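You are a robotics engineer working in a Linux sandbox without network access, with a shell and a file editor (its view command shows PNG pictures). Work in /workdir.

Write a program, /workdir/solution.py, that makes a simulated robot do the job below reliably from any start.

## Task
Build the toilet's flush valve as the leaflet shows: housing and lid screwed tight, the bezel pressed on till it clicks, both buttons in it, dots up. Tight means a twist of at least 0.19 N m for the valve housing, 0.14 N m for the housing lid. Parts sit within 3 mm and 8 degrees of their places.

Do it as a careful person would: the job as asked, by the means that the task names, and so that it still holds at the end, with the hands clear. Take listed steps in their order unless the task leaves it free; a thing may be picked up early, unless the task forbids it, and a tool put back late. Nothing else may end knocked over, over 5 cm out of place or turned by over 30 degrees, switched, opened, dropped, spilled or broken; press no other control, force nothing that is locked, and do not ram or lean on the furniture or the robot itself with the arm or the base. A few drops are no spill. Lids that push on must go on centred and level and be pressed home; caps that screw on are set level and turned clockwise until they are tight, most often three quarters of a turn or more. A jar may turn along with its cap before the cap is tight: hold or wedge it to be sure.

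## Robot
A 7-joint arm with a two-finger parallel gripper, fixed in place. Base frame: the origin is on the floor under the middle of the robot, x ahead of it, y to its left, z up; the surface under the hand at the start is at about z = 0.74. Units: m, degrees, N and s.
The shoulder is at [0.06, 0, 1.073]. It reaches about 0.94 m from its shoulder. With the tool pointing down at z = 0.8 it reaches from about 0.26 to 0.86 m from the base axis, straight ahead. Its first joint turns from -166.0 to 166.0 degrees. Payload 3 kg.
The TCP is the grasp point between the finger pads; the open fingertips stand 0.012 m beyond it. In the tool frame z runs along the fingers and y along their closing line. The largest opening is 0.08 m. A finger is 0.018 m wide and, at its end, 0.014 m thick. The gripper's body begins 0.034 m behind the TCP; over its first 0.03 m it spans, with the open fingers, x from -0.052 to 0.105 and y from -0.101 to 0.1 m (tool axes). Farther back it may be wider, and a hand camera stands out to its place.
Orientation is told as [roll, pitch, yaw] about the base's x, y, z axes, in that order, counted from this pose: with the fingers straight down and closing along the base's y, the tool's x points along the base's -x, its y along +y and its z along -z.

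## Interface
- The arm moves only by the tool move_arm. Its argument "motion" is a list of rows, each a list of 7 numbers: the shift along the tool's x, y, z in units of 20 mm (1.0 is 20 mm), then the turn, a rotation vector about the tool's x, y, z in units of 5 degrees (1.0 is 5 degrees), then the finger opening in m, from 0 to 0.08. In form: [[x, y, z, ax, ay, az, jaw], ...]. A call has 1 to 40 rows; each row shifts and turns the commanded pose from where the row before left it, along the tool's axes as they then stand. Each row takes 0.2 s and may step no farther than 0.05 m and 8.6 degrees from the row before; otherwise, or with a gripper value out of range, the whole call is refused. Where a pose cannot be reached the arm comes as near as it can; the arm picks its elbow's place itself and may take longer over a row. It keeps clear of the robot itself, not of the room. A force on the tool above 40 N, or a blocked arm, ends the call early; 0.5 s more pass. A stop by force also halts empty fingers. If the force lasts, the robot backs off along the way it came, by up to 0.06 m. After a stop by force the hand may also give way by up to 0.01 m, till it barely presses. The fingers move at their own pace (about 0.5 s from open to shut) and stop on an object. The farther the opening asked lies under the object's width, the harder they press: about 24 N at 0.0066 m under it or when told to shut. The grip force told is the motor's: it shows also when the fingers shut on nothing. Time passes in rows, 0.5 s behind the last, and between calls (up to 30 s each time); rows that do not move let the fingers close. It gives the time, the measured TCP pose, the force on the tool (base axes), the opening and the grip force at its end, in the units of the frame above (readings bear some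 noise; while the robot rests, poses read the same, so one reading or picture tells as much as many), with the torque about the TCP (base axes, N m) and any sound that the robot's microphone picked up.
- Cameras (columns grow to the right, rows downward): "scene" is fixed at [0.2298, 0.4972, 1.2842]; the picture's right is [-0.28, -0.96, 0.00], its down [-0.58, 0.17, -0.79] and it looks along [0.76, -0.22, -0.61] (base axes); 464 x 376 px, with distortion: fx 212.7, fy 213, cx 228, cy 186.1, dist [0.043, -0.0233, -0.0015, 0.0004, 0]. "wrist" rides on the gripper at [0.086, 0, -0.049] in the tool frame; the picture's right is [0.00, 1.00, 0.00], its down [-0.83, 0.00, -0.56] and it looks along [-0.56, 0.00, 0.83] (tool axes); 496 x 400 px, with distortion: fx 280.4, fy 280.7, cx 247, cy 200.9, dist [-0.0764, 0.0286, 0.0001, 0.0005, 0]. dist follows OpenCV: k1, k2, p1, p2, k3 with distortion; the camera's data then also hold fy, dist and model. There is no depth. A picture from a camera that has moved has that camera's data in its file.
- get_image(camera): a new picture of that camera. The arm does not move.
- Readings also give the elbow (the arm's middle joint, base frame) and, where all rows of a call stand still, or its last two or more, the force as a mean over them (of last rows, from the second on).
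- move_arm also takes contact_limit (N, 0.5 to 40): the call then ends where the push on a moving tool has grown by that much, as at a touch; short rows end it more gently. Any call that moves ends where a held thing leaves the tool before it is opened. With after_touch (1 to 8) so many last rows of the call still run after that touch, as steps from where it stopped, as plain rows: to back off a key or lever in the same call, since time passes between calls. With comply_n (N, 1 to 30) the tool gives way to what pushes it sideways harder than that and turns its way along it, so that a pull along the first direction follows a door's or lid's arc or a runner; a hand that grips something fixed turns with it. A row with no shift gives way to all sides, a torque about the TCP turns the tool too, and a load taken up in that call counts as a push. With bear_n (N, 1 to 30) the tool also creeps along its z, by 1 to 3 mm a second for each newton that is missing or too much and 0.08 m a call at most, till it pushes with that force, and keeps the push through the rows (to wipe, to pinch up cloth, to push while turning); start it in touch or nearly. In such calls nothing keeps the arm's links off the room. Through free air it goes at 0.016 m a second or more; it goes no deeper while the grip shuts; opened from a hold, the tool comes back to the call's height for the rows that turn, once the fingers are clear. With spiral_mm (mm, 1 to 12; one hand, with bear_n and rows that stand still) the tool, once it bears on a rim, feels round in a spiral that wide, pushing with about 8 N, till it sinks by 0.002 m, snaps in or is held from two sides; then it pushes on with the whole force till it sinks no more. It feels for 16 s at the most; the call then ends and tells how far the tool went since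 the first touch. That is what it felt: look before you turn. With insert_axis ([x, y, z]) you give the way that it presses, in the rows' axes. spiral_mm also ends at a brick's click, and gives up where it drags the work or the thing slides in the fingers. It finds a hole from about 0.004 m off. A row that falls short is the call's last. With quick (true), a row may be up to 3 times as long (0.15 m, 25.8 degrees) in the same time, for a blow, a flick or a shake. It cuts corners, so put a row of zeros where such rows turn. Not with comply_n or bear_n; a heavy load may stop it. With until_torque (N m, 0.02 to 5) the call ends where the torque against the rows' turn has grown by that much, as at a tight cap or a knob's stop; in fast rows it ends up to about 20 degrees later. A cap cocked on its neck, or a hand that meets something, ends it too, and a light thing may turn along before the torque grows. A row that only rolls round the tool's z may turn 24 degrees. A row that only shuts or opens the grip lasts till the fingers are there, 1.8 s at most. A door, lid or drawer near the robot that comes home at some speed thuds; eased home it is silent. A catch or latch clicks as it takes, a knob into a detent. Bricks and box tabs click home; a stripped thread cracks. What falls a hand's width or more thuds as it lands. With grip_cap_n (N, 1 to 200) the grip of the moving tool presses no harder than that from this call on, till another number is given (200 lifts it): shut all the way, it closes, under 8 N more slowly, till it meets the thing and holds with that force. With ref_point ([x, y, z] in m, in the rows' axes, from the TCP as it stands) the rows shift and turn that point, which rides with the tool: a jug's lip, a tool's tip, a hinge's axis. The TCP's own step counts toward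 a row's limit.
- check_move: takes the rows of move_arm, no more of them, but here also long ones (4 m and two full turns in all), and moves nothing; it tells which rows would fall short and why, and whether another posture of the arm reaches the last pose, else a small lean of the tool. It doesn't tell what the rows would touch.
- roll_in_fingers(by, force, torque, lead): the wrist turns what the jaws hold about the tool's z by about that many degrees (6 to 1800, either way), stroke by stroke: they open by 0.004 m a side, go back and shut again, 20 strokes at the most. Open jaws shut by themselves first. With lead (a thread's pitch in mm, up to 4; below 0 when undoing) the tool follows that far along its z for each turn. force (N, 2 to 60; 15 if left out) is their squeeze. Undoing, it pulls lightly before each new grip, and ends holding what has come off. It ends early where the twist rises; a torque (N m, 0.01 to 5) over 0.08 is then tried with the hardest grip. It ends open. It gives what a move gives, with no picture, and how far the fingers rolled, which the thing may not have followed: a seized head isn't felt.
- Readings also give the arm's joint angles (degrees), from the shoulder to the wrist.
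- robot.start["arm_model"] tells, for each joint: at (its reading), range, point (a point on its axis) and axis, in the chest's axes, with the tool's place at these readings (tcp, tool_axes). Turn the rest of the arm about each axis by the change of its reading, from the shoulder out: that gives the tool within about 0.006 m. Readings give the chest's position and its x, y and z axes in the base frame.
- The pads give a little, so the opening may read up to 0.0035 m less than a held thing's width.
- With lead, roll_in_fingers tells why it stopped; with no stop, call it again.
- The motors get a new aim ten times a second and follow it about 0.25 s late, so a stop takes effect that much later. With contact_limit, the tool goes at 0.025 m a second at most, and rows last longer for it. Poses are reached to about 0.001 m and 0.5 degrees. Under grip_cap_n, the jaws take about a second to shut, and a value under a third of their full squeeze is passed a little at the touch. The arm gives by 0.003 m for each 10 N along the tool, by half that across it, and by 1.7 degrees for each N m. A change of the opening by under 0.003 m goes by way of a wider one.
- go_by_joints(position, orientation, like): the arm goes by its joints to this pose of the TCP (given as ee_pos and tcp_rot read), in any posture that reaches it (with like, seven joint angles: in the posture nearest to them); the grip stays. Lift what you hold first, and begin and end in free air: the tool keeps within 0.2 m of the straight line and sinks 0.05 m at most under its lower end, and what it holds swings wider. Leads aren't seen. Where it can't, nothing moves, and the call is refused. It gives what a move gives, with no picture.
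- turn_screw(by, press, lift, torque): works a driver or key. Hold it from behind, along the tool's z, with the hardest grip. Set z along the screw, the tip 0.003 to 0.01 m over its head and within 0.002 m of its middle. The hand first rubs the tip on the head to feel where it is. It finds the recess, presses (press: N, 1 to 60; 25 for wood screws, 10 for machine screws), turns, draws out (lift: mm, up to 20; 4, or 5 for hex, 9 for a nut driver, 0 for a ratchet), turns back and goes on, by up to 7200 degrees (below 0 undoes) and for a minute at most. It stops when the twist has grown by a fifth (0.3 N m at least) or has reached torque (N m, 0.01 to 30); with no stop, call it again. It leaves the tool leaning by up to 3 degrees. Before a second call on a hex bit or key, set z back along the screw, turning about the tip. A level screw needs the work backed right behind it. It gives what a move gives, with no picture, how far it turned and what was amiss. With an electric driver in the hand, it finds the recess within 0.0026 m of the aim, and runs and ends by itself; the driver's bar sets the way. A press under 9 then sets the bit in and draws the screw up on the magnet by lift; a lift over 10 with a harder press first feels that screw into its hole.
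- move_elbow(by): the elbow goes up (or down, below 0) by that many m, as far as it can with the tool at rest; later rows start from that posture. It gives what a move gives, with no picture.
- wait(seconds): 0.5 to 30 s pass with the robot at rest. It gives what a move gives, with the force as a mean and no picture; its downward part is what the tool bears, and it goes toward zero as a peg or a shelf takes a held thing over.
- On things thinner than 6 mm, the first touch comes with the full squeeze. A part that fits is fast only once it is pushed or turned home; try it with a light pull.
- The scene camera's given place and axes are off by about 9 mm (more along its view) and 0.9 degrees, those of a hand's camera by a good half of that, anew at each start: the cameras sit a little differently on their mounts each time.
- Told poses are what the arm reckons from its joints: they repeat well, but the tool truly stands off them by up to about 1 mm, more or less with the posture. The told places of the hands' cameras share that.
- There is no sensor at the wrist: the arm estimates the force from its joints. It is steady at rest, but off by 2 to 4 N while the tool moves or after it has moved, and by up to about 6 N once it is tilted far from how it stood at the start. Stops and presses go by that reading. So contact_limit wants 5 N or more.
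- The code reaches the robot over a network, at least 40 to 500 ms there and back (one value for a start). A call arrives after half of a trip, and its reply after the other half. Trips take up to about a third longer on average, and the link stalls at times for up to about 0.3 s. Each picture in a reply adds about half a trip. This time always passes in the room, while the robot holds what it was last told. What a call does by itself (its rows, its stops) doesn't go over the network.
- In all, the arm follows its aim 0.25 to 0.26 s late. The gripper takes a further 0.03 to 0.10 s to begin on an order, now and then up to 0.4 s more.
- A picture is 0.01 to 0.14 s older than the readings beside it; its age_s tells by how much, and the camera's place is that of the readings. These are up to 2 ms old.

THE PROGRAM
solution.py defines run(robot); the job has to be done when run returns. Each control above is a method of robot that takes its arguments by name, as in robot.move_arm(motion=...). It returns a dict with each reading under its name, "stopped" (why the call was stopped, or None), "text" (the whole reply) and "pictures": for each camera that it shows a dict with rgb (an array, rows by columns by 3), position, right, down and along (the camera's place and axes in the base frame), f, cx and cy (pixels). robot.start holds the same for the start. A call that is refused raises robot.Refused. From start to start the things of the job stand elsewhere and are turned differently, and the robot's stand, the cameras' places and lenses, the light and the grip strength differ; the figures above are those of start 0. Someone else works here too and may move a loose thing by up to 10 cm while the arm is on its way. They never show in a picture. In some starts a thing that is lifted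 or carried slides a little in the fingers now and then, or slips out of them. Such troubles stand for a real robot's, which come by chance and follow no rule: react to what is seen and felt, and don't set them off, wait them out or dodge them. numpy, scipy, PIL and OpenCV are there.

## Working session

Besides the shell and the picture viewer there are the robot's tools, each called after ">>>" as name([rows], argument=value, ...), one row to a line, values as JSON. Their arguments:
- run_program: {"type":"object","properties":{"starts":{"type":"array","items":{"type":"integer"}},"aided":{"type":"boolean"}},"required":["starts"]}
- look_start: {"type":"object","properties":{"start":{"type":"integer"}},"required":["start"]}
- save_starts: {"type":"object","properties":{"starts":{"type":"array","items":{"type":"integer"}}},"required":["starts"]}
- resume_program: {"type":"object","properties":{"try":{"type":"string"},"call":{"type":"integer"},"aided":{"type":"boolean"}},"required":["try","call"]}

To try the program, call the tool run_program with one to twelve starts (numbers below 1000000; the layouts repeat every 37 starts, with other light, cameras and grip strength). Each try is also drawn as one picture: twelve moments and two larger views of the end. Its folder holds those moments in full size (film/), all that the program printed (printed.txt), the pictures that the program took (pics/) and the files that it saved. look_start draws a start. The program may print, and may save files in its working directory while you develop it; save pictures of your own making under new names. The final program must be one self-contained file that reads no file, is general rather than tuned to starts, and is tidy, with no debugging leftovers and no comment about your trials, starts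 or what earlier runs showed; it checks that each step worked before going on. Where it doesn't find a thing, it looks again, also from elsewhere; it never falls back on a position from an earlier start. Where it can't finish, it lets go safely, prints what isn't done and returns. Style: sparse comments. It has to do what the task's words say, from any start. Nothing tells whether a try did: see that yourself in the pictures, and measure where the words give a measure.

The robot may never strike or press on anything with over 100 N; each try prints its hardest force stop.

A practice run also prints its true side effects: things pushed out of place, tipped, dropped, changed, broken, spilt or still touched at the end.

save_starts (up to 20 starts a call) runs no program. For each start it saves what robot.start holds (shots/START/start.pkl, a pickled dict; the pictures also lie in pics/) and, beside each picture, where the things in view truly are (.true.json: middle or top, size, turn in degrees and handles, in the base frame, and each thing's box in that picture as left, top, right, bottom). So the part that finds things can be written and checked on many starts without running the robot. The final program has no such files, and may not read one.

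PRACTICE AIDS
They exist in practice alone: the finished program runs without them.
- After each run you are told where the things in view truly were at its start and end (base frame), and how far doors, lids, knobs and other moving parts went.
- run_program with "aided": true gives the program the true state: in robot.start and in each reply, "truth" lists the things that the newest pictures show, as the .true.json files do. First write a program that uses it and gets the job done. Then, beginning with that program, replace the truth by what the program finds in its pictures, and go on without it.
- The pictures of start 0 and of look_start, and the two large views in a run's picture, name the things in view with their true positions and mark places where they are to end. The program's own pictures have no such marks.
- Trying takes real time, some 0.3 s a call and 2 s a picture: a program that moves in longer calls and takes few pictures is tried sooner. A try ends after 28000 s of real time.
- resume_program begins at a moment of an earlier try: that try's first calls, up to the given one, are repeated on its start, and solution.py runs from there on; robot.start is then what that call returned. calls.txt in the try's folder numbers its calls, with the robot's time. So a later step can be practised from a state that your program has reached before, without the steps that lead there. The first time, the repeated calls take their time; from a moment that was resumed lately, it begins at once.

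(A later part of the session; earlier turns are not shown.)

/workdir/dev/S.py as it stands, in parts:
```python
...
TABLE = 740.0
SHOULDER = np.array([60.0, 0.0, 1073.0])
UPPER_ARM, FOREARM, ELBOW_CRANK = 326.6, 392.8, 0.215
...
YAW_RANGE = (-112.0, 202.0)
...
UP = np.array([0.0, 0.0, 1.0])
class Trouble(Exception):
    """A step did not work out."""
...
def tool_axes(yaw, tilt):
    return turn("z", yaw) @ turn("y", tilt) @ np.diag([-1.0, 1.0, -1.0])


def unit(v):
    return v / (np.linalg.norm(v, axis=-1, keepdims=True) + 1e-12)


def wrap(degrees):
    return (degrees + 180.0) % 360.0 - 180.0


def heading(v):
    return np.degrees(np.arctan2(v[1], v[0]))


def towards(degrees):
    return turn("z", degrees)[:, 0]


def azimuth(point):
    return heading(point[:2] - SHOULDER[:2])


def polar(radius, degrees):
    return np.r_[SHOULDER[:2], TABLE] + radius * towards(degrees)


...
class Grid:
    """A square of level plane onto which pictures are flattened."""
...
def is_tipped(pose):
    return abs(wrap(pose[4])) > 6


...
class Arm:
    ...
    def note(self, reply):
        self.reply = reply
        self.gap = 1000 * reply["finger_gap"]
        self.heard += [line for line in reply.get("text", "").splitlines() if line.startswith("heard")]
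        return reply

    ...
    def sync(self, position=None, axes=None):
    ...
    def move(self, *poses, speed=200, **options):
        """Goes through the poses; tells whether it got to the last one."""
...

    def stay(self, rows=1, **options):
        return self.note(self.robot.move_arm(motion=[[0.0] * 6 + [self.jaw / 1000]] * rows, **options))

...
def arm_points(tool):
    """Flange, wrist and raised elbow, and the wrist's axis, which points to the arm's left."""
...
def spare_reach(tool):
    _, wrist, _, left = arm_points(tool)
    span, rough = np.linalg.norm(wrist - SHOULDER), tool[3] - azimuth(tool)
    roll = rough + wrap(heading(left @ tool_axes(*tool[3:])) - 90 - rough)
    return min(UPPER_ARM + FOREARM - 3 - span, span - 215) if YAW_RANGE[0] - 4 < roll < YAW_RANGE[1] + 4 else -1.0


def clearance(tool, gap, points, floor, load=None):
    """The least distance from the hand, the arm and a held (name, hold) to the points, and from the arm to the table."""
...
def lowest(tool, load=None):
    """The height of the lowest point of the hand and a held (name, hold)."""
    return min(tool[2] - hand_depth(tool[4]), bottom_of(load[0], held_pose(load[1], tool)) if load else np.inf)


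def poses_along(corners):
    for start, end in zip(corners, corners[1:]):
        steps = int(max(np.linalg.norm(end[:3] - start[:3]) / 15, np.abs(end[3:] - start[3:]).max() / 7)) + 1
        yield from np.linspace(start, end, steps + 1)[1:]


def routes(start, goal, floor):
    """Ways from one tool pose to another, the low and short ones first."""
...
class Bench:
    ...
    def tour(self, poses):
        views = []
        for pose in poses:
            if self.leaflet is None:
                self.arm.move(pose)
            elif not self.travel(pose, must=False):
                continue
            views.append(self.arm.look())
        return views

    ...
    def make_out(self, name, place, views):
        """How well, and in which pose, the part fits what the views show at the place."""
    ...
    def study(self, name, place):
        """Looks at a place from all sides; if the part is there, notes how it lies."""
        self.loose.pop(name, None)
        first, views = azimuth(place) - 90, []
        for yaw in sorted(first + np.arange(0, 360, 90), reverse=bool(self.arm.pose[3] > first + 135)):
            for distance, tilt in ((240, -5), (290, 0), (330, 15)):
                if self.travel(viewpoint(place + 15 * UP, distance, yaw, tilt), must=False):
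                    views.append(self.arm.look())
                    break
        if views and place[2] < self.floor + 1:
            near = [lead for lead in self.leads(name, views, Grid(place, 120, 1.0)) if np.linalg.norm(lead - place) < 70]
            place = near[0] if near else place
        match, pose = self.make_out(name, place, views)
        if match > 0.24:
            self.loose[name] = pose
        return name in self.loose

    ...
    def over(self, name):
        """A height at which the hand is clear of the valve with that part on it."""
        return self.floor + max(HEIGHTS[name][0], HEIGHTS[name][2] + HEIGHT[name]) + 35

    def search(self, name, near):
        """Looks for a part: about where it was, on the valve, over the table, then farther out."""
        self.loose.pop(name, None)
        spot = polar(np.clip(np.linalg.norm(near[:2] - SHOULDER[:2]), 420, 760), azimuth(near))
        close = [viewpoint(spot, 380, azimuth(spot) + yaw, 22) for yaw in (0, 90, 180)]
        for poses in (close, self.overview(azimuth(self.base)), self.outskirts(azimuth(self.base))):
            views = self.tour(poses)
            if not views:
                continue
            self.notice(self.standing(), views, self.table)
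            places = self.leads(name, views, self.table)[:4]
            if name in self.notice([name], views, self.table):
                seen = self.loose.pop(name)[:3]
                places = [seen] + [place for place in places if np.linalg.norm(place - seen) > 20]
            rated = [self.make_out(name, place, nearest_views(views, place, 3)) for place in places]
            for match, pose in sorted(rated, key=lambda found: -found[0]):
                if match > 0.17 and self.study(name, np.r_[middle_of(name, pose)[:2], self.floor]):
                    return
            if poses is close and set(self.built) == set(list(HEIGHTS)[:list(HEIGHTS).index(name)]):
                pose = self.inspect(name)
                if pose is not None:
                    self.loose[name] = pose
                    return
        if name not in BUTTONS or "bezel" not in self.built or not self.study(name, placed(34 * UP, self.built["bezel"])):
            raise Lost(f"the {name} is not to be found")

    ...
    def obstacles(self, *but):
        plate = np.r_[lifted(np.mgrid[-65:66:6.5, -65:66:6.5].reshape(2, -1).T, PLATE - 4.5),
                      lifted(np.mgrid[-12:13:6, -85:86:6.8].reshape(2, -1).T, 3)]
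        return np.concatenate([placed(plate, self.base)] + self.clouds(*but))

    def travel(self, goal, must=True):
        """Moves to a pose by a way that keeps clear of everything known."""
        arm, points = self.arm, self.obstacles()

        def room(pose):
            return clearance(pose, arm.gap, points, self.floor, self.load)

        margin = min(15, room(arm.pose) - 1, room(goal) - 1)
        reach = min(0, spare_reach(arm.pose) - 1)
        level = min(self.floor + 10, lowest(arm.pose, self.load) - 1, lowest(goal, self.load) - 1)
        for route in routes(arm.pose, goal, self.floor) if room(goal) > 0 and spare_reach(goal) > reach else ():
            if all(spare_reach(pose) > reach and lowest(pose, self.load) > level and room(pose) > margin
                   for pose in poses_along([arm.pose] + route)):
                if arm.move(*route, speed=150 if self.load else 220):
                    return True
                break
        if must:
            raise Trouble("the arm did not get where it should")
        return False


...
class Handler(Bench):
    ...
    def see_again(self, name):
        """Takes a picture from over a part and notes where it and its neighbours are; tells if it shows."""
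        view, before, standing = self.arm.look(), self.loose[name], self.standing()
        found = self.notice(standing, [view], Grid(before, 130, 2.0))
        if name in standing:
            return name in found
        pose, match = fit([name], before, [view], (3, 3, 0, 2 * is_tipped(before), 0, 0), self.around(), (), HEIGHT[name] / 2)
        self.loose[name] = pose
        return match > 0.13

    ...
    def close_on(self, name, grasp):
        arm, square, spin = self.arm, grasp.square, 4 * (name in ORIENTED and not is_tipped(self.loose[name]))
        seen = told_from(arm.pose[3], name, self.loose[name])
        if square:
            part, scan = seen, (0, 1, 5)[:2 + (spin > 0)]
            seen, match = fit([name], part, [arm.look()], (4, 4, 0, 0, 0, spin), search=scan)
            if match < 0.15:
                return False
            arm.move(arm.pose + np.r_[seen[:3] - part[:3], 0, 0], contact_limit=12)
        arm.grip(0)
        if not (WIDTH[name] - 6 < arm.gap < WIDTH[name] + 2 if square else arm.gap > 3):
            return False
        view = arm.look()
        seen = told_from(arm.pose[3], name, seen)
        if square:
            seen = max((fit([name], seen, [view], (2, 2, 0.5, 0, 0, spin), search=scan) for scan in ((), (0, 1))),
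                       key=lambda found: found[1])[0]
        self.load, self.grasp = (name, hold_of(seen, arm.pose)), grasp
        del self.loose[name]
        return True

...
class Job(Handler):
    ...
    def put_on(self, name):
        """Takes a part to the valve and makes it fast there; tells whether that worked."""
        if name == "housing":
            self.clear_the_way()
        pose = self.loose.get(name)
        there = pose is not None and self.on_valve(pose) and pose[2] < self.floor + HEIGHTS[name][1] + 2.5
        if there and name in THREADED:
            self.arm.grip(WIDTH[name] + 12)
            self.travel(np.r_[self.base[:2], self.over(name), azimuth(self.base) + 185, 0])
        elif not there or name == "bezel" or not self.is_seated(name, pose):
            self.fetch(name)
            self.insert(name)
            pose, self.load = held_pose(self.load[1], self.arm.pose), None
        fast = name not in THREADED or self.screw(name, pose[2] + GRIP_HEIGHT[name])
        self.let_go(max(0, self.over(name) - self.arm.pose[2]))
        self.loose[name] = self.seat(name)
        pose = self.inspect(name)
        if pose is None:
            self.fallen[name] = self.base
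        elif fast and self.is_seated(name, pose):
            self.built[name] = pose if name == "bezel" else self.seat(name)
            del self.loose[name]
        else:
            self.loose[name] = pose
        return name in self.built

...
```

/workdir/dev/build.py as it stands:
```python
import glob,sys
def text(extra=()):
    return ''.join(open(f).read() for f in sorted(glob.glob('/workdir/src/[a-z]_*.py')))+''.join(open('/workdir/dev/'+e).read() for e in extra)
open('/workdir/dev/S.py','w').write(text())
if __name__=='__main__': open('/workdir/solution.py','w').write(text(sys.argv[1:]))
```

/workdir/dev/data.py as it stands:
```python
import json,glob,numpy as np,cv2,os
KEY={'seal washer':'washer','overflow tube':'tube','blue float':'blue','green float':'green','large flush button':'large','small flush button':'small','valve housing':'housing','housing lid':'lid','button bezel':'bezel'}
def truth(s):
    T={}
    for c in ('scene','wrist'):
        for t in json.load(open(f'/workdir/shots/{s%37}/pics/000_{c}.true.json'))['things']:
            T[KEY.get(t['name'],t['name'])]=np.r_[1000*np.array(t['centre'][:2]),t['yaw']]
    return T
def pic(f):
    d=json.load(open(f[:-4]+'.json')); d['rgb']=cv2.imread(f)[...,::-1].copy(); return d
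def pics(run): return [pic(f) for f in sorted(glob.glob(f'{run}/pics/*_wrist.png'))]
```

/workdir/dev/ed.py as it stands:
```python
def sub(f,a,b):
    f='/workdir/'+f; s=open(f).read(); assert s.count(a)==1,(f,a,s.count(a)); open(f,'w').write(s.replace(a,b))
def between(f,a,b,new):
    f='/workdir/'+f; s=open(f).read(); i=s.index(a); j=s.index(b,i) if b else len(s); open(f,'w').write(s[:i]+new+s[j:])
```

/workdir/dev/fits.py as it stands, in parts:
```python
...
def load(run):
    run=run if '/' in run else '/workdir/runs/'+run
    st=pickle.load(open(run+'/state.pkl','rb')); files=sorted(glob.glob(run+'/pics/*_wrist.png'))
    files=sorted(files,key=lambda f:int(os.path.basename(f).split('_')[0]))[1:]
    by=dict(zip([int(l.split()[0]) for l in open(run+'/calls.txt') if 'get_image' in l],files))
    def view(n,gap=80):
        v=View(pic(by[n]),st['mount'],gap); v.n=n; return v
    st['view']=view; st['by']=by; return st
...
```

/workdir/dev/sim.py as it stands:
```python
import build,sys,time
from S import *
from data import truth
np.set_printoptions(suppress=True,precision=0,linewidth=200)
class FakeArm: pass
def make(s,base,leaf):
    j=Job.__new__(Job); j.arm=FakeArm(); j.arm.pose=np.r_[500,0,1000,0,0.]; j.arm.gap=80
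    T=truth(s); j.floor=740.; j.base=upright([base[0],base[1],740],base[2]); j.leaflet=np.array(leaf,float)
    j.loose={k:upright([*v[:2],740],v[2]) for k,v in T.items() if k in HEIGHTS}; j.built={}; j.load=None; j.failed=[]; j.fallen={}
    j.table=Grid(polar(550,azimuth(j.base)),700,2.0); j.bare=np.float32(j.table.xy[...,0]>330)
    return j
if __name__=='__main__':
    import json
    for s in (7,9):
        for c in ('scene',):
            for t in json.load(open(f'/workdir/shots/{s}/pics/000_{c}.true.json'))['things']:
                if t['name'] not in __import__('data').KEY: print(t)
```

```bash
cd /workdir/dev; cat ed.py; python3 - <<'E'
from ed import *
sub('src/g_arm.py','''    def stay(self, rows=1''','''    def raise_elbow(self):
        if arm_points(self.pose)[2][2] > 1000 * self.reply["elbow"][2] + 15:
            self.note(self.robot.move_elbow(by=0.3))

    def is_twisted(self):
        joints = self.reply["joint angles"]
        return abs(joints[0] - azimuth(self.pose)) > 80 or abs(joints[4]) > 115 or "at its end" in self.reply["text"]

    def untwist(self):
        """Rises well over everything and returns to the posture of the start."""
        facing = float(azimuth(self.pose))
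        home = polar(500, facing) + 430 * UP
        self.move(np.r_[self.pose[:2], max(self.pose[2], TABLE + 280), self.pose[3:]])
        self.move(np.r_[home, self.pose[3:]])
        if self.pose[2] > TABLE + 360:
            with suppress(self.robot.Refused):
                self.note(self.robot.go_by_joints(position=(home / 1000).tolist(), orientation=[0, 0, facing],
                                                  like=[facing, *self.robot.start["joint angles"][1:]]))
                self.sync()

    def stay(self, rows=1''')
between('src/i_bench.py','    def travel(self, goal, must=True):','@@END','') if False else None
s=open('/workdir/src/i_bench.py').read()
s=s[:s.index('    def travel(self, goal, must=True):')]+'''    def way_to(self, goal):
        """A route that keeps clear of everything known, or None."""
        arm, points = self.arm, self.obstacles()

        def room(pose):
            return clearance(pose, arm.gap, points, self.floor, self.load)

        margin = min(15, room(arm.pose) - 1, room(goal) - 1)
        reach = min(0, spare_reach(arm.pose) - 1)
        level = min(self.floor + 10, lowest(arm.pose, self.load) - 1, lowest(goal, self.load) - 1)
        for route in routes(arm.pose, goal, self.floor) if room(goal) > 0 and spare_reach(goal) > 0 else ():
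            if all(spare_reach(pose) > reach and lowest(pose, self.load) > level and room(pose) > margin
                   for pose in poses_along([arm.pose] + route)):
                return route
        return None

    def travel(self, goal):
        """Moves to a pose; tells whether the tool got there."""
        for _ in range(2):
            if self.arm.is_twisted():
                self.arm.untwist()
            route = self.way_to(goal)
            if route and self.arm.move(*route, speed=150 if self.load else 220):
                self.arm.raise_elbow()
                return True
            if not self.arm.is_twisted():
                break
        return False
'''
s=s.replace(', must=False','')
open('/workdir/src/i_bench.py','w').write(s)
for f in ('j_job','k_run'):
    s=open(f'/workdir/src/{f}.py').read().replace(', must=False',''); open(f'/workdir/src/{f}.py','w').write(s)
sub('src/k_run.py','''            self.travel(np.r_[self.base[:2], self.over(name), azimuth(self.base) + 185, 0])
''','''            if not self.travel(np.r_[self.base[:2], self.over(name), azimuth(self.base) + 185, 0]):
                raise Trouble(f"there is no room to turn the {name}")
''')
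sub('src/h_plan.py','''    _, wrist, _, left = arm_points(tool)
    span, rough = np.linalg.norm(wrist - SHOULDER), tool[3] - azimuth(tool)
    roll = rough + wrap(heading(left @ tool_axes(*tool[3:])) - 90 - rough)
    return min(UPPER_ARM + FOREARM - 3 - span, span - 215) if YAW_RANGE[0] - 4 < roll < YAW_RANGE[1] + 4 else -1.0
''','''    """How far the arm is from its full stretch; below zero also where the wrist would end or flip over."""
    (_, wrist, elbow, left), axes = arm_points(tool), tool_axes(*tool[3:])
    span, rough = np.linalg.norm(wrist - SHOULDER), tool[3] - azimuth(tool)
    roll = rough + wrap(heading(left @ axes) - 90 - rough)
    bend = axes[:, 2] @ np.cross(unit(elbow - wrist), towards(azimuth(wrist) + 90))
    if not YAW_RANGE[0] - 4 < roll < YAW_RANGE[1] + 4 or abs(tool[4]) > 16 and bend < 0.3:
        return -1.0
    return min(UPPER_ARM + FOREARM - 3 - span, span - 215)
''')
sub('src/i_bench.py','''        if views and place[2] < self.floor + 1:
            near = [lead for lead in self.leads(name, views, Grid(place, 120, 1.0)) if np.linalg.norm(lead - place) < 70]
            place = near[0] if near else place
        match, pose = self.make_out(name, place, views)
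        if match > 0.24:
''','''        leads = self.leads(name, views, Grid(place, 120, 1.0)) if views and place[2] < self.floor + 1 else []
        leads = [lead for lead in leads if np.linalg.norm(lead - place) < 70]
        match, pose = self.make_out(name, (leads + [place])[0], views)
        if match > (0.15 if leads else 0.24):
''')
sub('src/i_bench.py','if match > 0.17 and self.study','if match > 0.15 and self.study')
sub('src/j_job.py','''            if match < 0.15:
                return False
            arm.move(arm.pose + np.r_[seen[:3] - part[:3], 0, 0], contact_limit=12)
''','''            if match > 0.15:
                arm.move(arm.pose + np.r_[seen[:3] - part[:3], 0, 0], contact_limit=12)
            elif not is_tipped(part):
                return False
''')
sub('src/j_job.py','return match > 0.13','return match > 0.1')
E
grep -n "must" ../src/*.py; python3 build.py x_log.py; cat > t1.py <<'E'
import pickle,sys
from S import *
np.set_printoptions(suppress=True,precision=0,linewidth=200)
s=pickle.load(open(f'/workdir/runs/018_start3/state.pkl','rb')); last=None
for n,p,r,j in s['joints']:
    j=np.array(j)
    if abs(r[1])>16 and (last is None or np.abs(j-last).max()>22):
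        last=j; p=1000*np.array(p); yaw=(r[2]-azimuth(p)+115)%360-115+azimuth(p); t=np.r_[p,yaw,r[1]]
        _,w,e,l=arm_points(t); b=tool_axes(*t[3:])[:,2]@np.cross(unit(e-w),towards(azimuth(w)+90))
        print(n,t,j,round(b,2),round(spare_reach(t)))
E
python3 t1.py | tail -42; cat g5.py
```

```text
def sub(f,a,b):
    f='/workdir/'+f; s=open(f).read(); assert s.count(a)==1,(f,a,s.count(a)); open(f,'w').write(s.replace(a,b))
def between(f,a,b,new):
    f='/workdir/'+f; s=open(f).read(); i=s.index(a); j=s.index(b,i) if b else len(s); open(f,'w').write(s[:i]+new+s[j:])
../src/h_plan.py:9:    """How a part sits in the fingers; its pose must be told from the tool's yaw."""
22 [ 649.  501. 1035.  221.   25.] [  16.   34.   30.   88.  -26.   38. -166.] 0.74 100
25 [ 822.  140. 1034.  190.   25.] [  -8.   33.   23.   88.  -19.   37. -169.] 0.74 99
28 [ 790. -260. 1034.  160.   25.] [ -31.   32.   14.   89.  -10.   36. -174.] 0.74 99
31 [ 623.   99. 1032.  185.   20.] [ -20.   -1.   30.  133.   -3.   28. -172.] 0.64 221
58 [522. 409. 831. 112. -55.] [-34.  79.  67. 117. -26.  28. -80.] 0.31 185
62 [ 507.  396. 1033.   42.   22.] [  2.  34.  51.  87. -22.  93.  15.] 0.98 96
65 [ 536.  396. 1034.  131.   22.] [ -9.  30.  65. 103. -50.  77. -59.] 0.89 157
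68 [ 537.  421. 1034.  222.   22.] [ -33.   44.   84.  116.  -63.   50. -142.] 0.65 224
84 [573. 316. 824. 111.  52.] [ 13.  52.  39.  95. -73.  92. -29.] 0.67 128
96 [554. 349. 782. 176. -35.] [ -14.   76.   63.   83.  -40.   83. -123.] 0.95 86
135 [684. -50. 871. -14. -55.] [ -81.   76.   74.  128. -150.   53.   92.] -0.5 -1
139 [ 664.  -50. 1033.   -4.   22.] [-56.  64.  87.  81. -52. 110.  31.] 0.97 87
142 [ 683.  -68. 1034.   86.   22.] [-62.  64.  93.  98. -81. 104. -50.] 0.89 150
145 [ 704.  -52. 1034.  176.   22.] [ -76.   78.  100.  112.  -90.   78. -136.] 0.66 215
187 [540. -69. 823. -19. -32.] [-147.  -29.  138.  153.  -20.  -29.   39.] -0.26 -1
219 [518. -71. 845. 165.  55.] [ -86.   32.   68.  152. -163.   42.  -40.] -0.81 -1
221 [506. -74. 848. 166.  55.] [-101.   52.   72.  156. -164.   48.  -63.] -0.83 -1
223 [ 546. -211.  784.  -63.   57.] [-81.  83.  66.  85. -31.  97.  56.] 0.87 88
262 [540. 348. 801. 145.  66.] [  -1.   66.   59.  114. -119.  107.  -36.] 0.2 -1
266 [ 525.  337. 1033.   36.   22.] [-22.  64.  90.  90. -52. 109.  35.] 0.99 117
269 [ 552.  333. 1034.  126.   22.] [-27.  66.  97. 106. -81. 105. -48.] 0.88 181
272 [ 558.  360. 1033.  216.   22.] [ -39.   80.  102.  119.  -92.   80. -134.] 0.63 247
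288 [515. 369. 823. 143. -25.] [-28.  69.  68. 110. -48.  57. -83.] 0.77 183
300 [513. 355. 786. 137.  59.] [ 20.  49.  37. 110. -90.  86. -28.] 0.4 181
339 [ 514. -176.  801.   18.   66.] [-35.  57.  32.  88. -44. 112.  -4.] 0.82 103
343 [ 496. -170. 1033.  -21.   22.] [-59.   2.  38. 119.  -1.  81.   1.] 1.0 217
346 [ 508. -194. 1033.   69.   22.] [-57.  -8.  40. 133. -20.  57. -75.] 0.86 222
349 [ 533. -183. 1033.  159.   22.] [ -32.  -12.   11.  146.    6.   24. -185.] 0.59 152
368 [ 526. -159. 1032.  -18.   22.] [-47.   6.  29. 114.  -3.  82.   2.] 1.0 195
371 [ 538. -183. 1034.   71.   22.] [-50.  -3.  35. 128. -24.  58. -73.] 0.86 244
374 [ 563. -170. 1033.  162.   22.] [ -32.   -8.   14.  142.    4.   24. -184.] 0.59 174
402 [492. -74. 786. -50.  56.] [-10.  41. -11. 109.  30.  86.  10.] 0.91 177
449 [482. -69. 825.  -8. -32.] [  85.  -41. -112.  150. -133.   27.   96.] -0.4 -1
461 [495. -73. 782. -29.  55.] [ 115.  -66. -124.  104.  -29.   93.   41.] 0.97 156
512 [ 742. -155.  831.   97.   66.] [ 142.  -65. -128.   92. -115.   97.  -46.] 0.25 -1
516 [ 724. -150. 1033.  -13.   22.] [ 141.  -60. -119.   49.  -43.  112.   16.] 0.9 14
519 [ 738. -174. 1034.   77.   22.] [ 127.  -51. -111.   80.  -66.   91.  -60.] 0.92 81
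522 [ 760. -159. 1034.  168.   22.] [ 107.  -61.  -96.   97.  -75.   63. -143.] 0.72 146
538 [735. -95. 829.  72. -32.] [ 110.  -81. -108.   95.  -51.   53.  -64.] 0.67 121
550 [713. -93. 791. 112.  58.] [ 142.  -58. -133.  105. -113.   80.  -43.] 0.16 -1
569 [ 711. -150.  832.   55.   45.] [ 148.  -66. -131.   70.  -74.  102.  -32.] 0.8 54
581 [ 715. -130.  790.  109.  -41.] [ 122.  -88. -109.   68.  -40.   85. -110.] 0.86 42
from sim import *
import re,pickle,glob
from data import truth
rng=np.random.default_rng(0); order=list(HEIGHTS)
def mk(run):
    st=pickle.load(open(run+'/state.pkl','rb')); s=int(run.split('start')[1]); return make(s,st['base'][[0,1,5]],st['leaflet']),s
runs=sorted(glob.glob('/workdir/runs/014_*'))
if sys.argv[1]=='a':
  j,_=mk('/workdir/runs/014_start7'); j.built={k:j.seat(k) for k in order[:8]}
  print('start7 room',clearance(np.r_[758.5,108.6,785.5,-30,-15],58,j.obstacles('large'),740))
  for run in runs:
    j,s=mk(run); t=time.time(); out=[]
    for name in order:
        if j.best_grasp(name,False) is None:
            g=j.best_grasp(name,True); out.append(f'{name}:'+('NONE' if g is None else f'{g.cost:.0f}{g.tool[3:]}{"" if g.square else "rough"}'))
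        j.built[name]=j.seat(name); del j.loose[name]
    print(s,out,round(time.time()-t))
else:
  for name in order[1:]:
    res=[]; t=time.time()
    for run in runs[:12]*2:
        j,s=mk(run)
        for k in order[:order.index(name)]: j.built[k]=j.seat(k); del j.loose[k]
        del j.loose[name]
        while True:
            p=j.base[:3]+rng.uniform(55,180)*towards(rng.uniform(0,360)); tilt=rng.choice(list(TIPPED[name]))
            if np.abs(p-j.base[:3]).max()<65: p=p+PLATE*UP
            pose=resting(name,p,rng.uniform(0,360),tilt); sk=placed(SKIN[name],pose)
            from scipy.spatial import cKDTree
            if cKDTree(j.obstacles()).query(sk)[0].min()>4 and j.in_field(p[:2]): break
        j.loose[name]=pose; g=j.best_grasp(name,True)
        blk=g is None and any(j.best_grasp(name,True,o) for o in j.loose if o!=name)
        res.append(('B' if blk else f'N[{s},{(p-j.base[:3])[:2]},{pose[3]:.0f},{tilt}]') if g is None else f'{g.cost:.0f}/{g.tool[4]:.0f}' if g.square else 'r')
    print(name,*res,round(time.time()-t))
```

```bash
cd /workdir/dev; (python3 g5.py a > /tmp/g5a.txt 2>&1; python3 g5.py b > /tmp/g5b.txt 2>&1) & sleep 1
```

```text
(no output)
```

>>> run_program(starts=[12,13,14,16,17,18,19,20,21,22,24,25])

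```text
start 12: the program ran to its end; ended at 664 s after 412 calls; force stops 0; side effects: none; picture: runs/021_start12/film.png
truly, at the start (base frame, m): seal washer middle [0.524, 0.141, 0.744], turned -140.0 degrees; overflow tube middle [0.738, -0.055, 0.784], turned -148.0 degrees; blue float middle [0.712, 0.267, 0.755], turned 25.0 degrees; green float middle [0.611, -0.025, 0.75], turned -75.0 degrees; large flush button middle [0.823, 0.133, 0.753], turned 78.0 degrees; small flush button middle [0.615, 0.133, 0.753], turned -63.0 degrees; valve housing middle [0.816, 0.212, 0.786], turned -154.0 degrees; housing lid middle [0.657, -0.14, 0.757], turned 175.0 degrees; button bezel middle [0.704, 0.545, 0.757], turned -148.0 degrees
truly, at the end (base frame, m): seal washer middle [0.701, 0.1, 0.774], turned -138.0 degrees; blue float middle [0.7, 0.1, 0.798], turned 22.0 degrees; large flush button middle [0.823, 0.133, 0.753], turned 78.0 degrees; small flush button middle [0.7, 0.115, 0.892], turned -90.0 degrees; valve housing middle [0.7, 0.1, 0.806], turned 29.0 degrees; housing lid middle [0.7, 0.1, 0.857], turned 179.0 degrees; button bezel middle [0.7, 0.1, 0.878], turned -90.0 degrees; leaflet middle [0.997, 0.095, 0.873], turned -81.0 degrees
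#412 the large is out of reach
#412 the large is out of reach
#412 the large is out of reach
#412 the large is out of reach
#412 the large is out of reach
#412 the large is out of reach
#412 the large is out of reach
#412 the large is out of reach
#412 the large is out of reach
TypeError: catching classes that do not inherit from BaseException is not allowed

start 13: the program ran to its end; ended at 609 s after 416 calls; force stops 0; side effects: none; picture: runs/021_start13/film.png
truly, at the start (base frame, m): seal washer middle [0.449, 0.246, 0.744], turned -96.0 degrees; overflow tube middle [0.728, 0.258, 0.784], turned 48.0 degrees; blue float middle [0.438, 0.436, 0.755], turned 138.0 degrees; green float middle [0.581, 0.033, 0.75], turned -79.0 degrees; large flush button middle [0.495, -0.114, 0.753], turned 139.0 degrees; small flush button middle [0.503, 0.515, 0.753], turned 43.0 degrees; valve housing middle [0.626, 0.377, 0.786], turned 173.0 degrees; housing lid middle [0.64, -0.112, 0.757], turned 135.0 degrees; button bezel middle [0.712, 0.465, 0.757], turned 88.0 degrees
truly, at the end (base frame, m): seal washer middle [0.6, 0.25, 0.774], turned -113.0 degrees; blue float middle [0.6, 0.25, 0.798], turned 134.0 degrees; green float middle [0.6, 0.25, 0.823], turned -77.0 degrees; large flush button middle [0.6, 0.24, 0.892], turned -91.0 degrees; small flush button middle [0.601, 0.265, 0.892], turned -91.0 degrees; valve housing middle [0.6, 0.25, 0.806], turned -6.0 degrees; housing lid middle [0.6, 0.25, 0.857], turned 131.0 degrees; button bezel middle [0.6, 0.25, 0.878], turned -91.0 degrees
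The valve is built.

start 14: the program ran to its end; ended at 657 s after 452 calls; force stops 0; side effects: none; picture: runs/021_start14/film.png
truly, at the start (base frame, m): seal washer middle [0.654, 0.508, 0.744], turned 110.0 degrees; overflow tube middle [0.733, -0.084, 0.784], turned 0.0 degrees; blue float middle [0.535, 0.167, 0.755], turned -154.0 degrees; green float middle [0.759, -0.15, 0.75], turned 25.0 degrees; large flush button middle [0.438, -0.047, 0.753], turned -129.0 degrees; small flush button middle [0.749, 0.177, 0.753], turned 113.0 degrees; valve housing middle [0.68, 0.425, 0.786], turned -110.0 degrees; housing lid middle [0.488, 0.051, 0.757], turned 91.0 degrees; button bezel middle [0.532, 0.251, 0.757], turned 82.0 degrees
truly, at the end (base frame, m): seal washer middle [0.65, 0.1, 0.774], turned 99.0 degrees; blue float middle [0.65, 0.1, 0.798], turned -140.0 degrees; green float middle [0.65, 0.1, 0.823], turned 27.0 degrees; large flush button middle [0.651, 0.091, 0.892], turned -90.0 degrees; small flush button middle [0.65, 0.115, 0.892], turned -89.0 degrees; valve housing middle [0.65, 0.1, 0.806], turned 71.0 degrees; housing lid middle [0.65, 0.1, 0.857], turned 94.0 degrees; button bezel middle [0.65, 0.1, 0.878], turned -90.0 degrees
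The valve is built.

start 16: the program ran to its end; ended at 887 s after 482 calls; force stops 0; side effects: none; picture: runs/021_start16/film.png
truly, at the start (base frame, m): seal washer middle [0.708, 0.032, 0.744], turned 35.0 degrees; overflow tube middle [0.703, 0.329, 0.784], turned -18.0 degrees; blue float middle [0.82, 0.353, 0.755], turned -58.0 degrees; green float middle [0.822, 0.178, 0.75], turned -3.0 degrees; large flush button middle [0.817, 0.013, 0.753], turned 160.0 degrees; small flush button middle [0.666, 0.395, 0.753], turned -79.0 degrees; valve housing middle [0.822, 0.249, 0.786], turned 177.0 degrees; housing lid middle [0.678, -0.14, 0.757], turned 73.0 degrees; button bezel middle [0.55, 0.33, 0.757], turned -157.0 degrees
truly, at the end (base frame, m): seal washer middle [0.701, 0.2, 0.774], turned 50.0 degrees; overflow tube middle [0.7, 0.2, 0.822], turned -18.0 degrees; blue float middle [0.701, 0.2, 0.798], turned -56.0 degrees; green float middle [0.699, 0.2, 0.823], turned -19.0 degrees; large flush button middle [0.7, 0.19, 0.892], turned -89.0 degrees; small flush button middle [0.7, 0.215, 0.892], turned -89.0 degrees; valve housing middle [0.7, 0.2, 0.806], turned -24.0 degrees; housing lid middle [0.7, 0.2, 0.857], turned 73.0 degrees; button bezel middle [0.7, 0.2, 0.878], turned -90.0 degrees
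The valve is built.

start 17: the program ran to its end; ended at 743 s after 520 calls; force stops 0; side effects: none; picture: runs/021_start17/film.png
truly, at the start (base frame, m): seal washer middle [0.679, 0.068, 0.744], turned 23.0 degrees; overflow tube middle [0.507, -0.057, 0.784], turned -179.0 degrees; blue float middle [0.534, 0.358, 0.755], turned 111.0 degrees; green float middle [0.597, 0.02, 0.75], turned 8.0 degrees; large flush button middle [0.789, 0.0, 0.753], turned 168.0 degrees; small flush button middle [0.77, 0.354, 0.753], turned 24.0 degrees; valve housing middle [0.606, 0.471, 0.786], turned -57.0 degrees; housing lid middle [0.686, 0.338, 0.757], turned 37.0 degrees; button bezel middle [0.712, 0.537, 0.757], turned 79.0 degrees
truly, at the end (base frame, m): seal washer middle [0.601, 0.2, 0.774], turned 27.0 degrees; blue float middle [0.601, 0.2, 0.798], turned 106.0 degrees; green float middle [0.6, 0.2, 0.823], turned 6.0 degrees; large flush button middle [0.599, 0.191, 0.892], turned -90.0 degrees; small flush button middle [0.6, 0.215, 0.892], turned -91.0 degrees; valve housing middle [0.6, 0.2, 0.806], turned 126.0 degrees; housing lid middle [0.6, 0.2, 0.857], turned 39.0 degrees; button bezel middle [0.6, 0.2, 0.878], turned -90.0 degrees
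The valve is built.

start 18: the program ran to its end; ended at 811 s after 460 calls; force stops 0; side effects: none; picture: runs/021_start18/film.png
truly, at the start (base frame, m): seal washer middle [0.671, 0.094, 0.744], turned 173.0 degrees; overflow tube middle [0.555, -0.05, 0.784], turned -107.0 degrees; blue float middle [0.686, 0.369, 0.755], turned -142.0 degrees; green float middle [0.73, 0.27, 0.75], turned -93.0 degrees; large flush button middle [0.55, 0.157, 0.753], turned 38.0 degrees; small flush button middle [0.619, 0.379, 0.753], turned 92.0 degrees; valve housing middle [0.441, 0.185, 0.786], turned 9.0 degrees; housing lid middle [0.792, -0.049, 0.757], turned 169.0 degrees; button bezel middle [0.567, 0.654, 0.757], turned 154.0 degrees
truly, at the end (base frame, m): seal washer middle [0.6, 0.25, 0.774], turned 169.0 degrees; blue float middle [0.601, 0.251, 0.798], turned -137.0 degrees; green float middle [0.601, 0.25, 0.823], turned -90.0 degrees; large flush button middle [0.6, 0.24, 0.892], turned -90.0 degrees; small flush button middle [0.6, 0.265, 0.892], turned -91.0 degrees; valve housing middle [0.6, 0.25, 0.806], turned -172.0 degrees; housing lid middle [0.6, 0.25, 0.857], turned 168.0 degrees; button bezel middle [0.6, 0.25, 0.878], turned -90.0 degrees
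The valve is built.

start 19: the program ran to its end; ended at 804 s after 438 calls; force stops 0; side effects: none; picture: runs/021_start19/film.png
truly, at the start (base frame, m): seal washer middle [0.666, 0.353, 0.744], turned 160.0 degrees; overflow tube middle [0.648, -0.154, 0.784], turned 10.0 degrees; blue float middle [0.566, 0.176, 0.755], turned 41.0 degrees; green float middle [0.573, -0.135, 0.75], turned -115.0 degrees; large flush button middle [0.75, -0.076, 0.753], turned -100.0 degrees; small flush button middle [0.711, 0.144, 0.753], turned 93.0 degrees; valve housing middle [0.523, 0.291, 0.786], turned 79.0 degrees; housing lid middle [0.731, 0.002, 0.757], turned -54.0 degrees; button bezel middle [0.73, 0.484, 0.757], turned -66.0 degrees
truly, at the end (base frame, m): seal washer middle [0.6, 0.05, 0.774], turned 168.0 degrees; blue float middle [0.6, 0.049, 0.798], turned 37.0 degrees; green float middle [0.6, 0.05, 0.823], turned -116.0 degrees; large flush button middle [0.6, 0.041, 0.892], turned -91.0 degrees; small flush button middle [0.6, 0.065, 0.892], turned -90.0 degrees; valve housing middle [0.6, 0.05, 0.806], turned -97.0 degrees; housing lid middle [0.6, 0.05, 0.857], turned -49.0 degrees; button bezel middle [0.6, 0.05, 0.878], turned -90.0 degrees
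The valve is built.

start 20: the program ran to its end; ended at 615 s after 455 calls; force stops 0; side effects: none; picture: runs/021_start20/film.png
truly, at the start (base frame, m): seal washer middle [0.496, 0.317, 0.744], turned 1.0 degrees; overflow tube middle [0.62, 0.067, 0.784], turned -9.0 degrees; blue float middle [0.632, 0.398, 0.755], turned 87.0 degrees; green float middle [0.482, 0.125, 0.75], turned -143.0 degrees; large flush button middle [0.732, 0.197, 0.753], turned -145.0 degrees; small flush button middle [0.475, 0.191, 0.753], turned -179.0 degrees; valve housing middle [0.707, 0.372, 0.786], turned -79.0 degrees; housing lid middle [0.51, -0.069, 0.757], turned -28.0 degrees; button bezel middle [0.396, 0.392, 0.757], turned -120.0 degrees
truly, at the end (base frame, m): seal washer middle [0.6, 0.2, 0.774], turned 36.0 degrees; blue float middle [0.6, 0.201, 0.798], turned 103.0 degrees; green float middle [0.601, 0.2, 0.823], turned -134.0 degrees; large flush button middle [0.6, 0.189, 0.892], turned -91.0 degrees; small flush button middle [0.6, 0.215, 0.892], turned -90.0 degrees; valve housing middle [0.6, 0.2, 0.806], turned 101.0 degrees; housing lid middle [0.6, 0.2, 0.857], turned -41.0 degrees; button bezel middle [0.6, 0.2, 0.878], turned -91.0 degrees
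The valve is built.

start 21: the program ran to its end; ended at 570 s after 400 calls; force stops 0; side effects: none; picture: runs/021_start21/film.png
truly, at the start (base frame, m): seal washer middle [0.457, 0.251, 0.744], turned -12.0 degrees; overflow tube middle [0.48, 0.16, 0.784], turned -164.0 degrees; blue float middle [0.601, 0.291, 0.755], turned -149.0 degrees; green float middle [0.685, -0.262, 0.75], turned 2.0 degrees; large flush button middle [0.599, -0.074, 0.753], turned -160.0 degrees; small flush button middle [0.765, 0.081, 0.753], turned -19.0 degrees; valve housing middle [0.7, 0.32, 0.786], turned -175.0 degrees; housing lid middle [0.694, -0.109, 0.757], turned -49.0 degrees; button bezel middle [0.719, 0.428, 0.757], turned -129.0 degrees
truly, at the end (base frame, m): seal washer middle [0.6, 0.1, 0.774], turned -44.0 degrees; blue float middle [0.601, 0.1, 0.798], turned -137.0 degrees; green float middle [0.601, 0.099, 0.823], turned 5.0 degrees; large flush button middle [0.6, 0.089, 0.892], turned -90.0 degrees; small flush button middle [0.6, 0.115, 0.892], turned -90.0 degrees; valve housing middle [0.6, 0.1, 0.806], turned 8.0 degrees; housing lid middle [0.6, 0.1, 0.857], turned -49.0 degrees; button bezel middle [0.6, 0.1, 0.878], turned -90.0 degrees
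The valve is built.

start 22: the program ran to its end; ended at 800 s after 446 calls; force stops 0; side effects: none; picture: runs/021_start22/film.png
truly, at the start (base frame, m): seal washer middle [0.46, 0.361, 0.744], turned 19.0 degrees; overflow tube middle [0.682, -0.095, 0.784], turned -69.0 degrees; blue float middle [0.808, 0.354, 0.755], turned -4.0 degrees; green float middle [0.654, 0.003, 0.75], turned 68.0 degrees; large flush button middle [0.827, 0.093, 0.753], turned -163.0 degrees; small flush button middle [0.767, 0.448, 0.753], turned 89.0 degrees; valve housing middle [0.513, 0.254, 0.786], turned 146.0 degrees; housing lid middle [0.492, -0.053, 0.757], turned 78.0 degrees; button bezel middle [0.723, 0.365, 0.757], turned 132.0 degrees
truly, at the end (base frame, m): seal washer middle [0.7, 0.2, 0.774], turned 15.0 degrees; blue float middle [0.7, 0.2, 0.798], turned -21.0 degrees; green float middle [0.7, 0.2, 0.823], turned 66.0 degrees; large flush button middle [0.701, 0.19, 0.892], turned -90.0 degrees; small flush button middle [0.7, 0.216, 0.892], turned -90.0 degrees; valve housing middle [0.7, 0.2, 0.806], turned -37.0 degrees; housing lid middle [0.7, 0.2, 0.857], turned 82.0 degrees; button bezel middle [0.7, 0.2, 0.878], turned -90.0 degrees
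The valve is built.

start 24: the program ran to its end; ended at 68 s after 43 calls; force stops 0; side effects: none; picture: runs/021_start24/film.png
truly, at the start (base frame, m): seal washer middle [0.908, 0.202, 0.744], turned 112.0 degrees; overflow tube middle [0.531, -0.015, 0.784], turned -109.0 degrees; blue float middle [0.587, 0.3, 0.755], turned 59.0 degrees; green float middle [0.726, -0.232, 0.75], turned 156.0 degrees; large flush button middle [0.567, -0.151, 0.753], turned 129.0 degrees; small flush button middle [0.544, 0.18, 0.753], turned -66.0 degrees; valve housing middle [0.635, 0.408, 0.786], turned 87.0 degrees; housing lid middle [0.766, -0.093, 0.757], turned 62.0 degrees; button bezel middle [0.568, 0.062, 0.757], turned 115.0 degrees
truly, at the end (base frame, m): seal washer middle [0.908, 0.202, 0.744], turned 112.0 degrees; overflow tube middle [0.531, -0.015, 0.784], turned -109.0 degrees; blue float middle [0.587, 0.3, 0.755], turned 59.0 degrees; green float middle [0.726, -0.232, 0.75], turned 156.0 degrees; large flush button middle [0.567, -0.151, 0.753], turned 129.0 degrees; small flush button middle [0.544, 0.18, 0.753], turned -66.0 degrees; valve housing middle [0.635, 0.408, 0.786], turned 87.0 degrees; housing lid middle [0.766, -0.093, 0.757], turned 62.0 degrees; button bezel middle [0.568, 0.062, 0.757], turned 115.0 degrees; leaflet middle [0.984, -0.067, 0.873], turned -81.0 degrees
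#43 the washer is out of reach
#43 the washer is out of reach
#43 the washer is out of reach
#43 the washer is out of reach
#43 the washer is out of reach
#43 the washer is out of reach
#43 the washer is out of reach
#43 the washer is out of reach
#43 the washer is out of reach
TypeError: catching classes that do not inherit from BaseException is not allowed

start 25: the program ran to its end; ended at 683 s after 462 calls; force stops 0; side effects: none; picture: runs/021_start25/film.png
truly, at the start (base frame, m): seal washer middle [0.672, 0.162, 0.744], turned 77.0 degrees; overflow tube middle [0.665, 0.062, 0.784], turned 14.0 degrees; blue float middle [0.574, 0.148, 0.755], turned 124.0 degrees; green float middle [0.507, -0.281, 0.75], turned 20.0 degrees; large flush button middle [0.512, -0.427, 0.753], turned -11.0 degrees; small flush button middle [0.592, 0.259, 0.753], turned -116.0 degrees; valve housing middle [0.534, 0.043, 0.786], turned 34.0 degrees; housing lid middle [0.717, -0.154, 0.757], turned 35.0 degrees; button bezel middle [0.818, 0.096, 0.757], turned 118.0 degrees
truly, at the end (base frame, m): seal washer middle [0.601, -0.1, 0.774], turned 82.0 degrees; blue float middle [0.6, -0.1, 0.798], turned 127.0 degrees; green float middle [0.6, -0.1, 0.823], turned 22.0 degrees; large flush button middle [0.601, -0.109, 0.892], turned -90.0 degrees; small flush button middle [0.601, -0.085, 0.892], turned -91.0 degrees; valve housing middle [0.6, -0.1, 0.806], turned -169.0 degrees; housing lid middle [0.6, -0.1, 0.857], turned 38.0 degrees; button bezel middle [0.6, -0.1, 0.878], turned -91.0 degrees
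The valve is built.
```

```bash
cd /workdir/dev; cat /tmp/g5a.txt /tmp/g5b.txt; cat sim.py data.py; ls ../shots | wc -l; grep -n "^>\|grasp\|base \[" ../runs/021_start12/log.txt | tail -52 | cut -c1-150; grep "base \[" ../runs/021_start24/log.txt
```

```text
start7 room -1.9916282188338457
1 ['small:17[-82.   0.]rough'] 2
10 [] 0
11 ['washer:10[ 33. -15.]', 'blue:10[204.  25.]', 'housing:3[ 54. -15.]', 'large:41[  4. -15.]rough'] 3
2 ['washer:4[ 37. -15.]'] 1
23 ['housing:3[ 78. -15.]', 'bezel:32[189.  45.]'] 1
29 ['small:49[219.  45.]rough'] 1
4 ['small:22[ 70. -25.]rough'] 1
5 ['small:17[ 40. -25.]rough'] 1
6 ['housing:11[192.  30.]'] 1
7 [] 1
8 ['small:25[-4.  0.]rough'] 2
9 [] 1
tube r r r r 10/-32 5/45 r r r r r r 17/-32 r r r r r r r r r r r 41
blue r 17/-15 20/-32 18/0 5/52 r r r 20/25 r 31/0 r r 18/0 27/0 r r 19/0 12/35 r r r B 30/0 203
green 21/52 24/-15 r 25/-15 r 22/25 7/-32 15/25 6/-32 r 20/25 r r r 6/-32 r r r 10/-15 r r 17/52 6/52 B 138
housing 4/52 4/52 5/-32 4/52 4/-32 r 27/25 18/25 4/-32 4/52 4/52 4/-32 4/-32 4/52 4/52 9/-15 r 4/52 4/52 4/52 9/-15 4/52 9/-15 4/52 60
lid r r r r r 10/-15 r 8/-15 r r 8/-15 4/52 11/0 20/45 11/0 r 11/-32 28/-25 11/35 6/-25 r 11/0 4/52 r 25
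bezel 4/52 23/-15 r 25/0 14/-32 18/45 7/-15 4/52 25/15 31/0 r r 22/-15 10/45 9/-15 14/-32 27/25 13/15 4/52 4/-15 4/52 17/-15 4/52 21/0 21
small r r r r r r N[4,[-36. -55.],258,180] r r r r r r r r 26/35 r r 18/52 13/-25 r r 18/52 r 42
large r 19/-15 11/-15 24/-15 22/-15 r r 6/-32 16/-15 r r r r 23/-25 r 6/52 11/-15 22/-25 r r 15/-32 r 13/-15 15/52 14
import build,sys,time
from S import *
from data import truth
np.set_printoptions(suppress=True,precision=0,linewidth=200)
class FakeArm: pass
def make(s,base,leaf):
    j=Job.__new__(Job); j.arm=FakeArm(); j.arm.pose=np.r_[500,0,1000,0,0.]; j.arm.gap=80
    T=truth(s); j.floor=740.; j.base=upright([base[0],base[1],740],base[2]); j.leaflet=np.array(leaf,float)
    j.loose={k:upright([*v[:2],740],v[2]) for k,v in T.items() if k in HEIGHTS}; j.built={}; j.load=None; j.failed=[]; j.fallen={}
    j.table=Grid(polar(550,azimuth(j.base)),700,2.0); j.bare=np.float32(j.table.xy[...,0]>330)
    return j
if __name__=='__main__':
    import json
    for s in (7,9):
        for c in ('scene',):
            for t in json.load(open(f'/workdir/shots/{s}/pics/000_{c}.true.json'))['things']:
                if t['name'] not in __import__('data').KEY: print(t)
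import json,glob,numpy as np,cv2,os
KEY={'seal washer':'washer','overflow tube':'tube','blue float':'blue','green float':'green','large flush button':'large','small flush button':'small','valve housing':'housing','housing lid':'lid','button bezel':'bezel'}
def truth(s):
    T={}
    for c in ('scene','wrist'):
        for t in json.load(open(f'/workdir/shots/{s%37}/pics/000_{c}.true.json'))['things']:
            T[KEY.get(t['name'],t['name'])]=np.r_[1000*np.array(t['centre'][:2]),t['yaw']]
    return T
def pic(f):
    d=json.load(open(f[:-4]+'.json')); d['rgb']=cv2.imread(f)[...,::-1].copy(); return d
def pics(run): return [pic(f) for f in sorted(glob.glob(f'{run}/pics/*_wrist.png'))]
37
292:    grasp 0 [ 657. -139.  754.   17.    0.] True [  0.   0. -17.]
296:    grasp 0 [631. -76. 754.  22.   0.] True [  0.   0. -22.]
308:> insert lid 
326:> screw lid 
365:> inspect lid 
369:> add bezel 
370:> tidy_up 
371:> put_on bezel 
372:> pick bezel 
373:    grasp 0 [631. 393. 772.  65.   0.] True [  0.   0. 132.]
385:> insert bezel 
405:> inspect bezel 
409:> add small 
410:> tidy_up 
411:> put_on small 
412:> pick small 
413:    grasp 0 [550. 165. 770. -61.   0.] True [  0.   0. 360.]
425:> insert small 
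440:> inspect small 
444:> add large 
445:> tidy_up 
446:> put_on large 
447:> pick large 
448:> pick large {'any_way': True}
450:> tidy_up 
451:> put_on large 
452:> pick large 
453:> pick large {'any_way': True}
455:> tidy_up 
456:> put_on large 
457:> pick large 
458:> pick large {'any_way': True}
460:> tidy_up 
461:> put_on large 
462:> pick large 
463:> pick large {'any_way': True}
465:> tidy_up 
466:> put_on large 
467:> pick large 
468:> pick large {'any_way': True}
470:> tidy_up 
471:> put_on large 
472:> pick large 
473:> pick large {'any_way': True}
475:> tidy_up 
476:> put_on large 
477:> pick large 
478:> pick large {'any_way': True}
480:> tidy_up 
481:> put_on large 
482:> pick large 
483:> pick large {'any_way': True}
    base [699.64  48.85 741.17   0.     0.    -0.43] leaflet [892.   -84.     8.67] mount [ 3.73 -3.51 -6.12  0.13 -0.03  0.42] cpu 47.570569035
```

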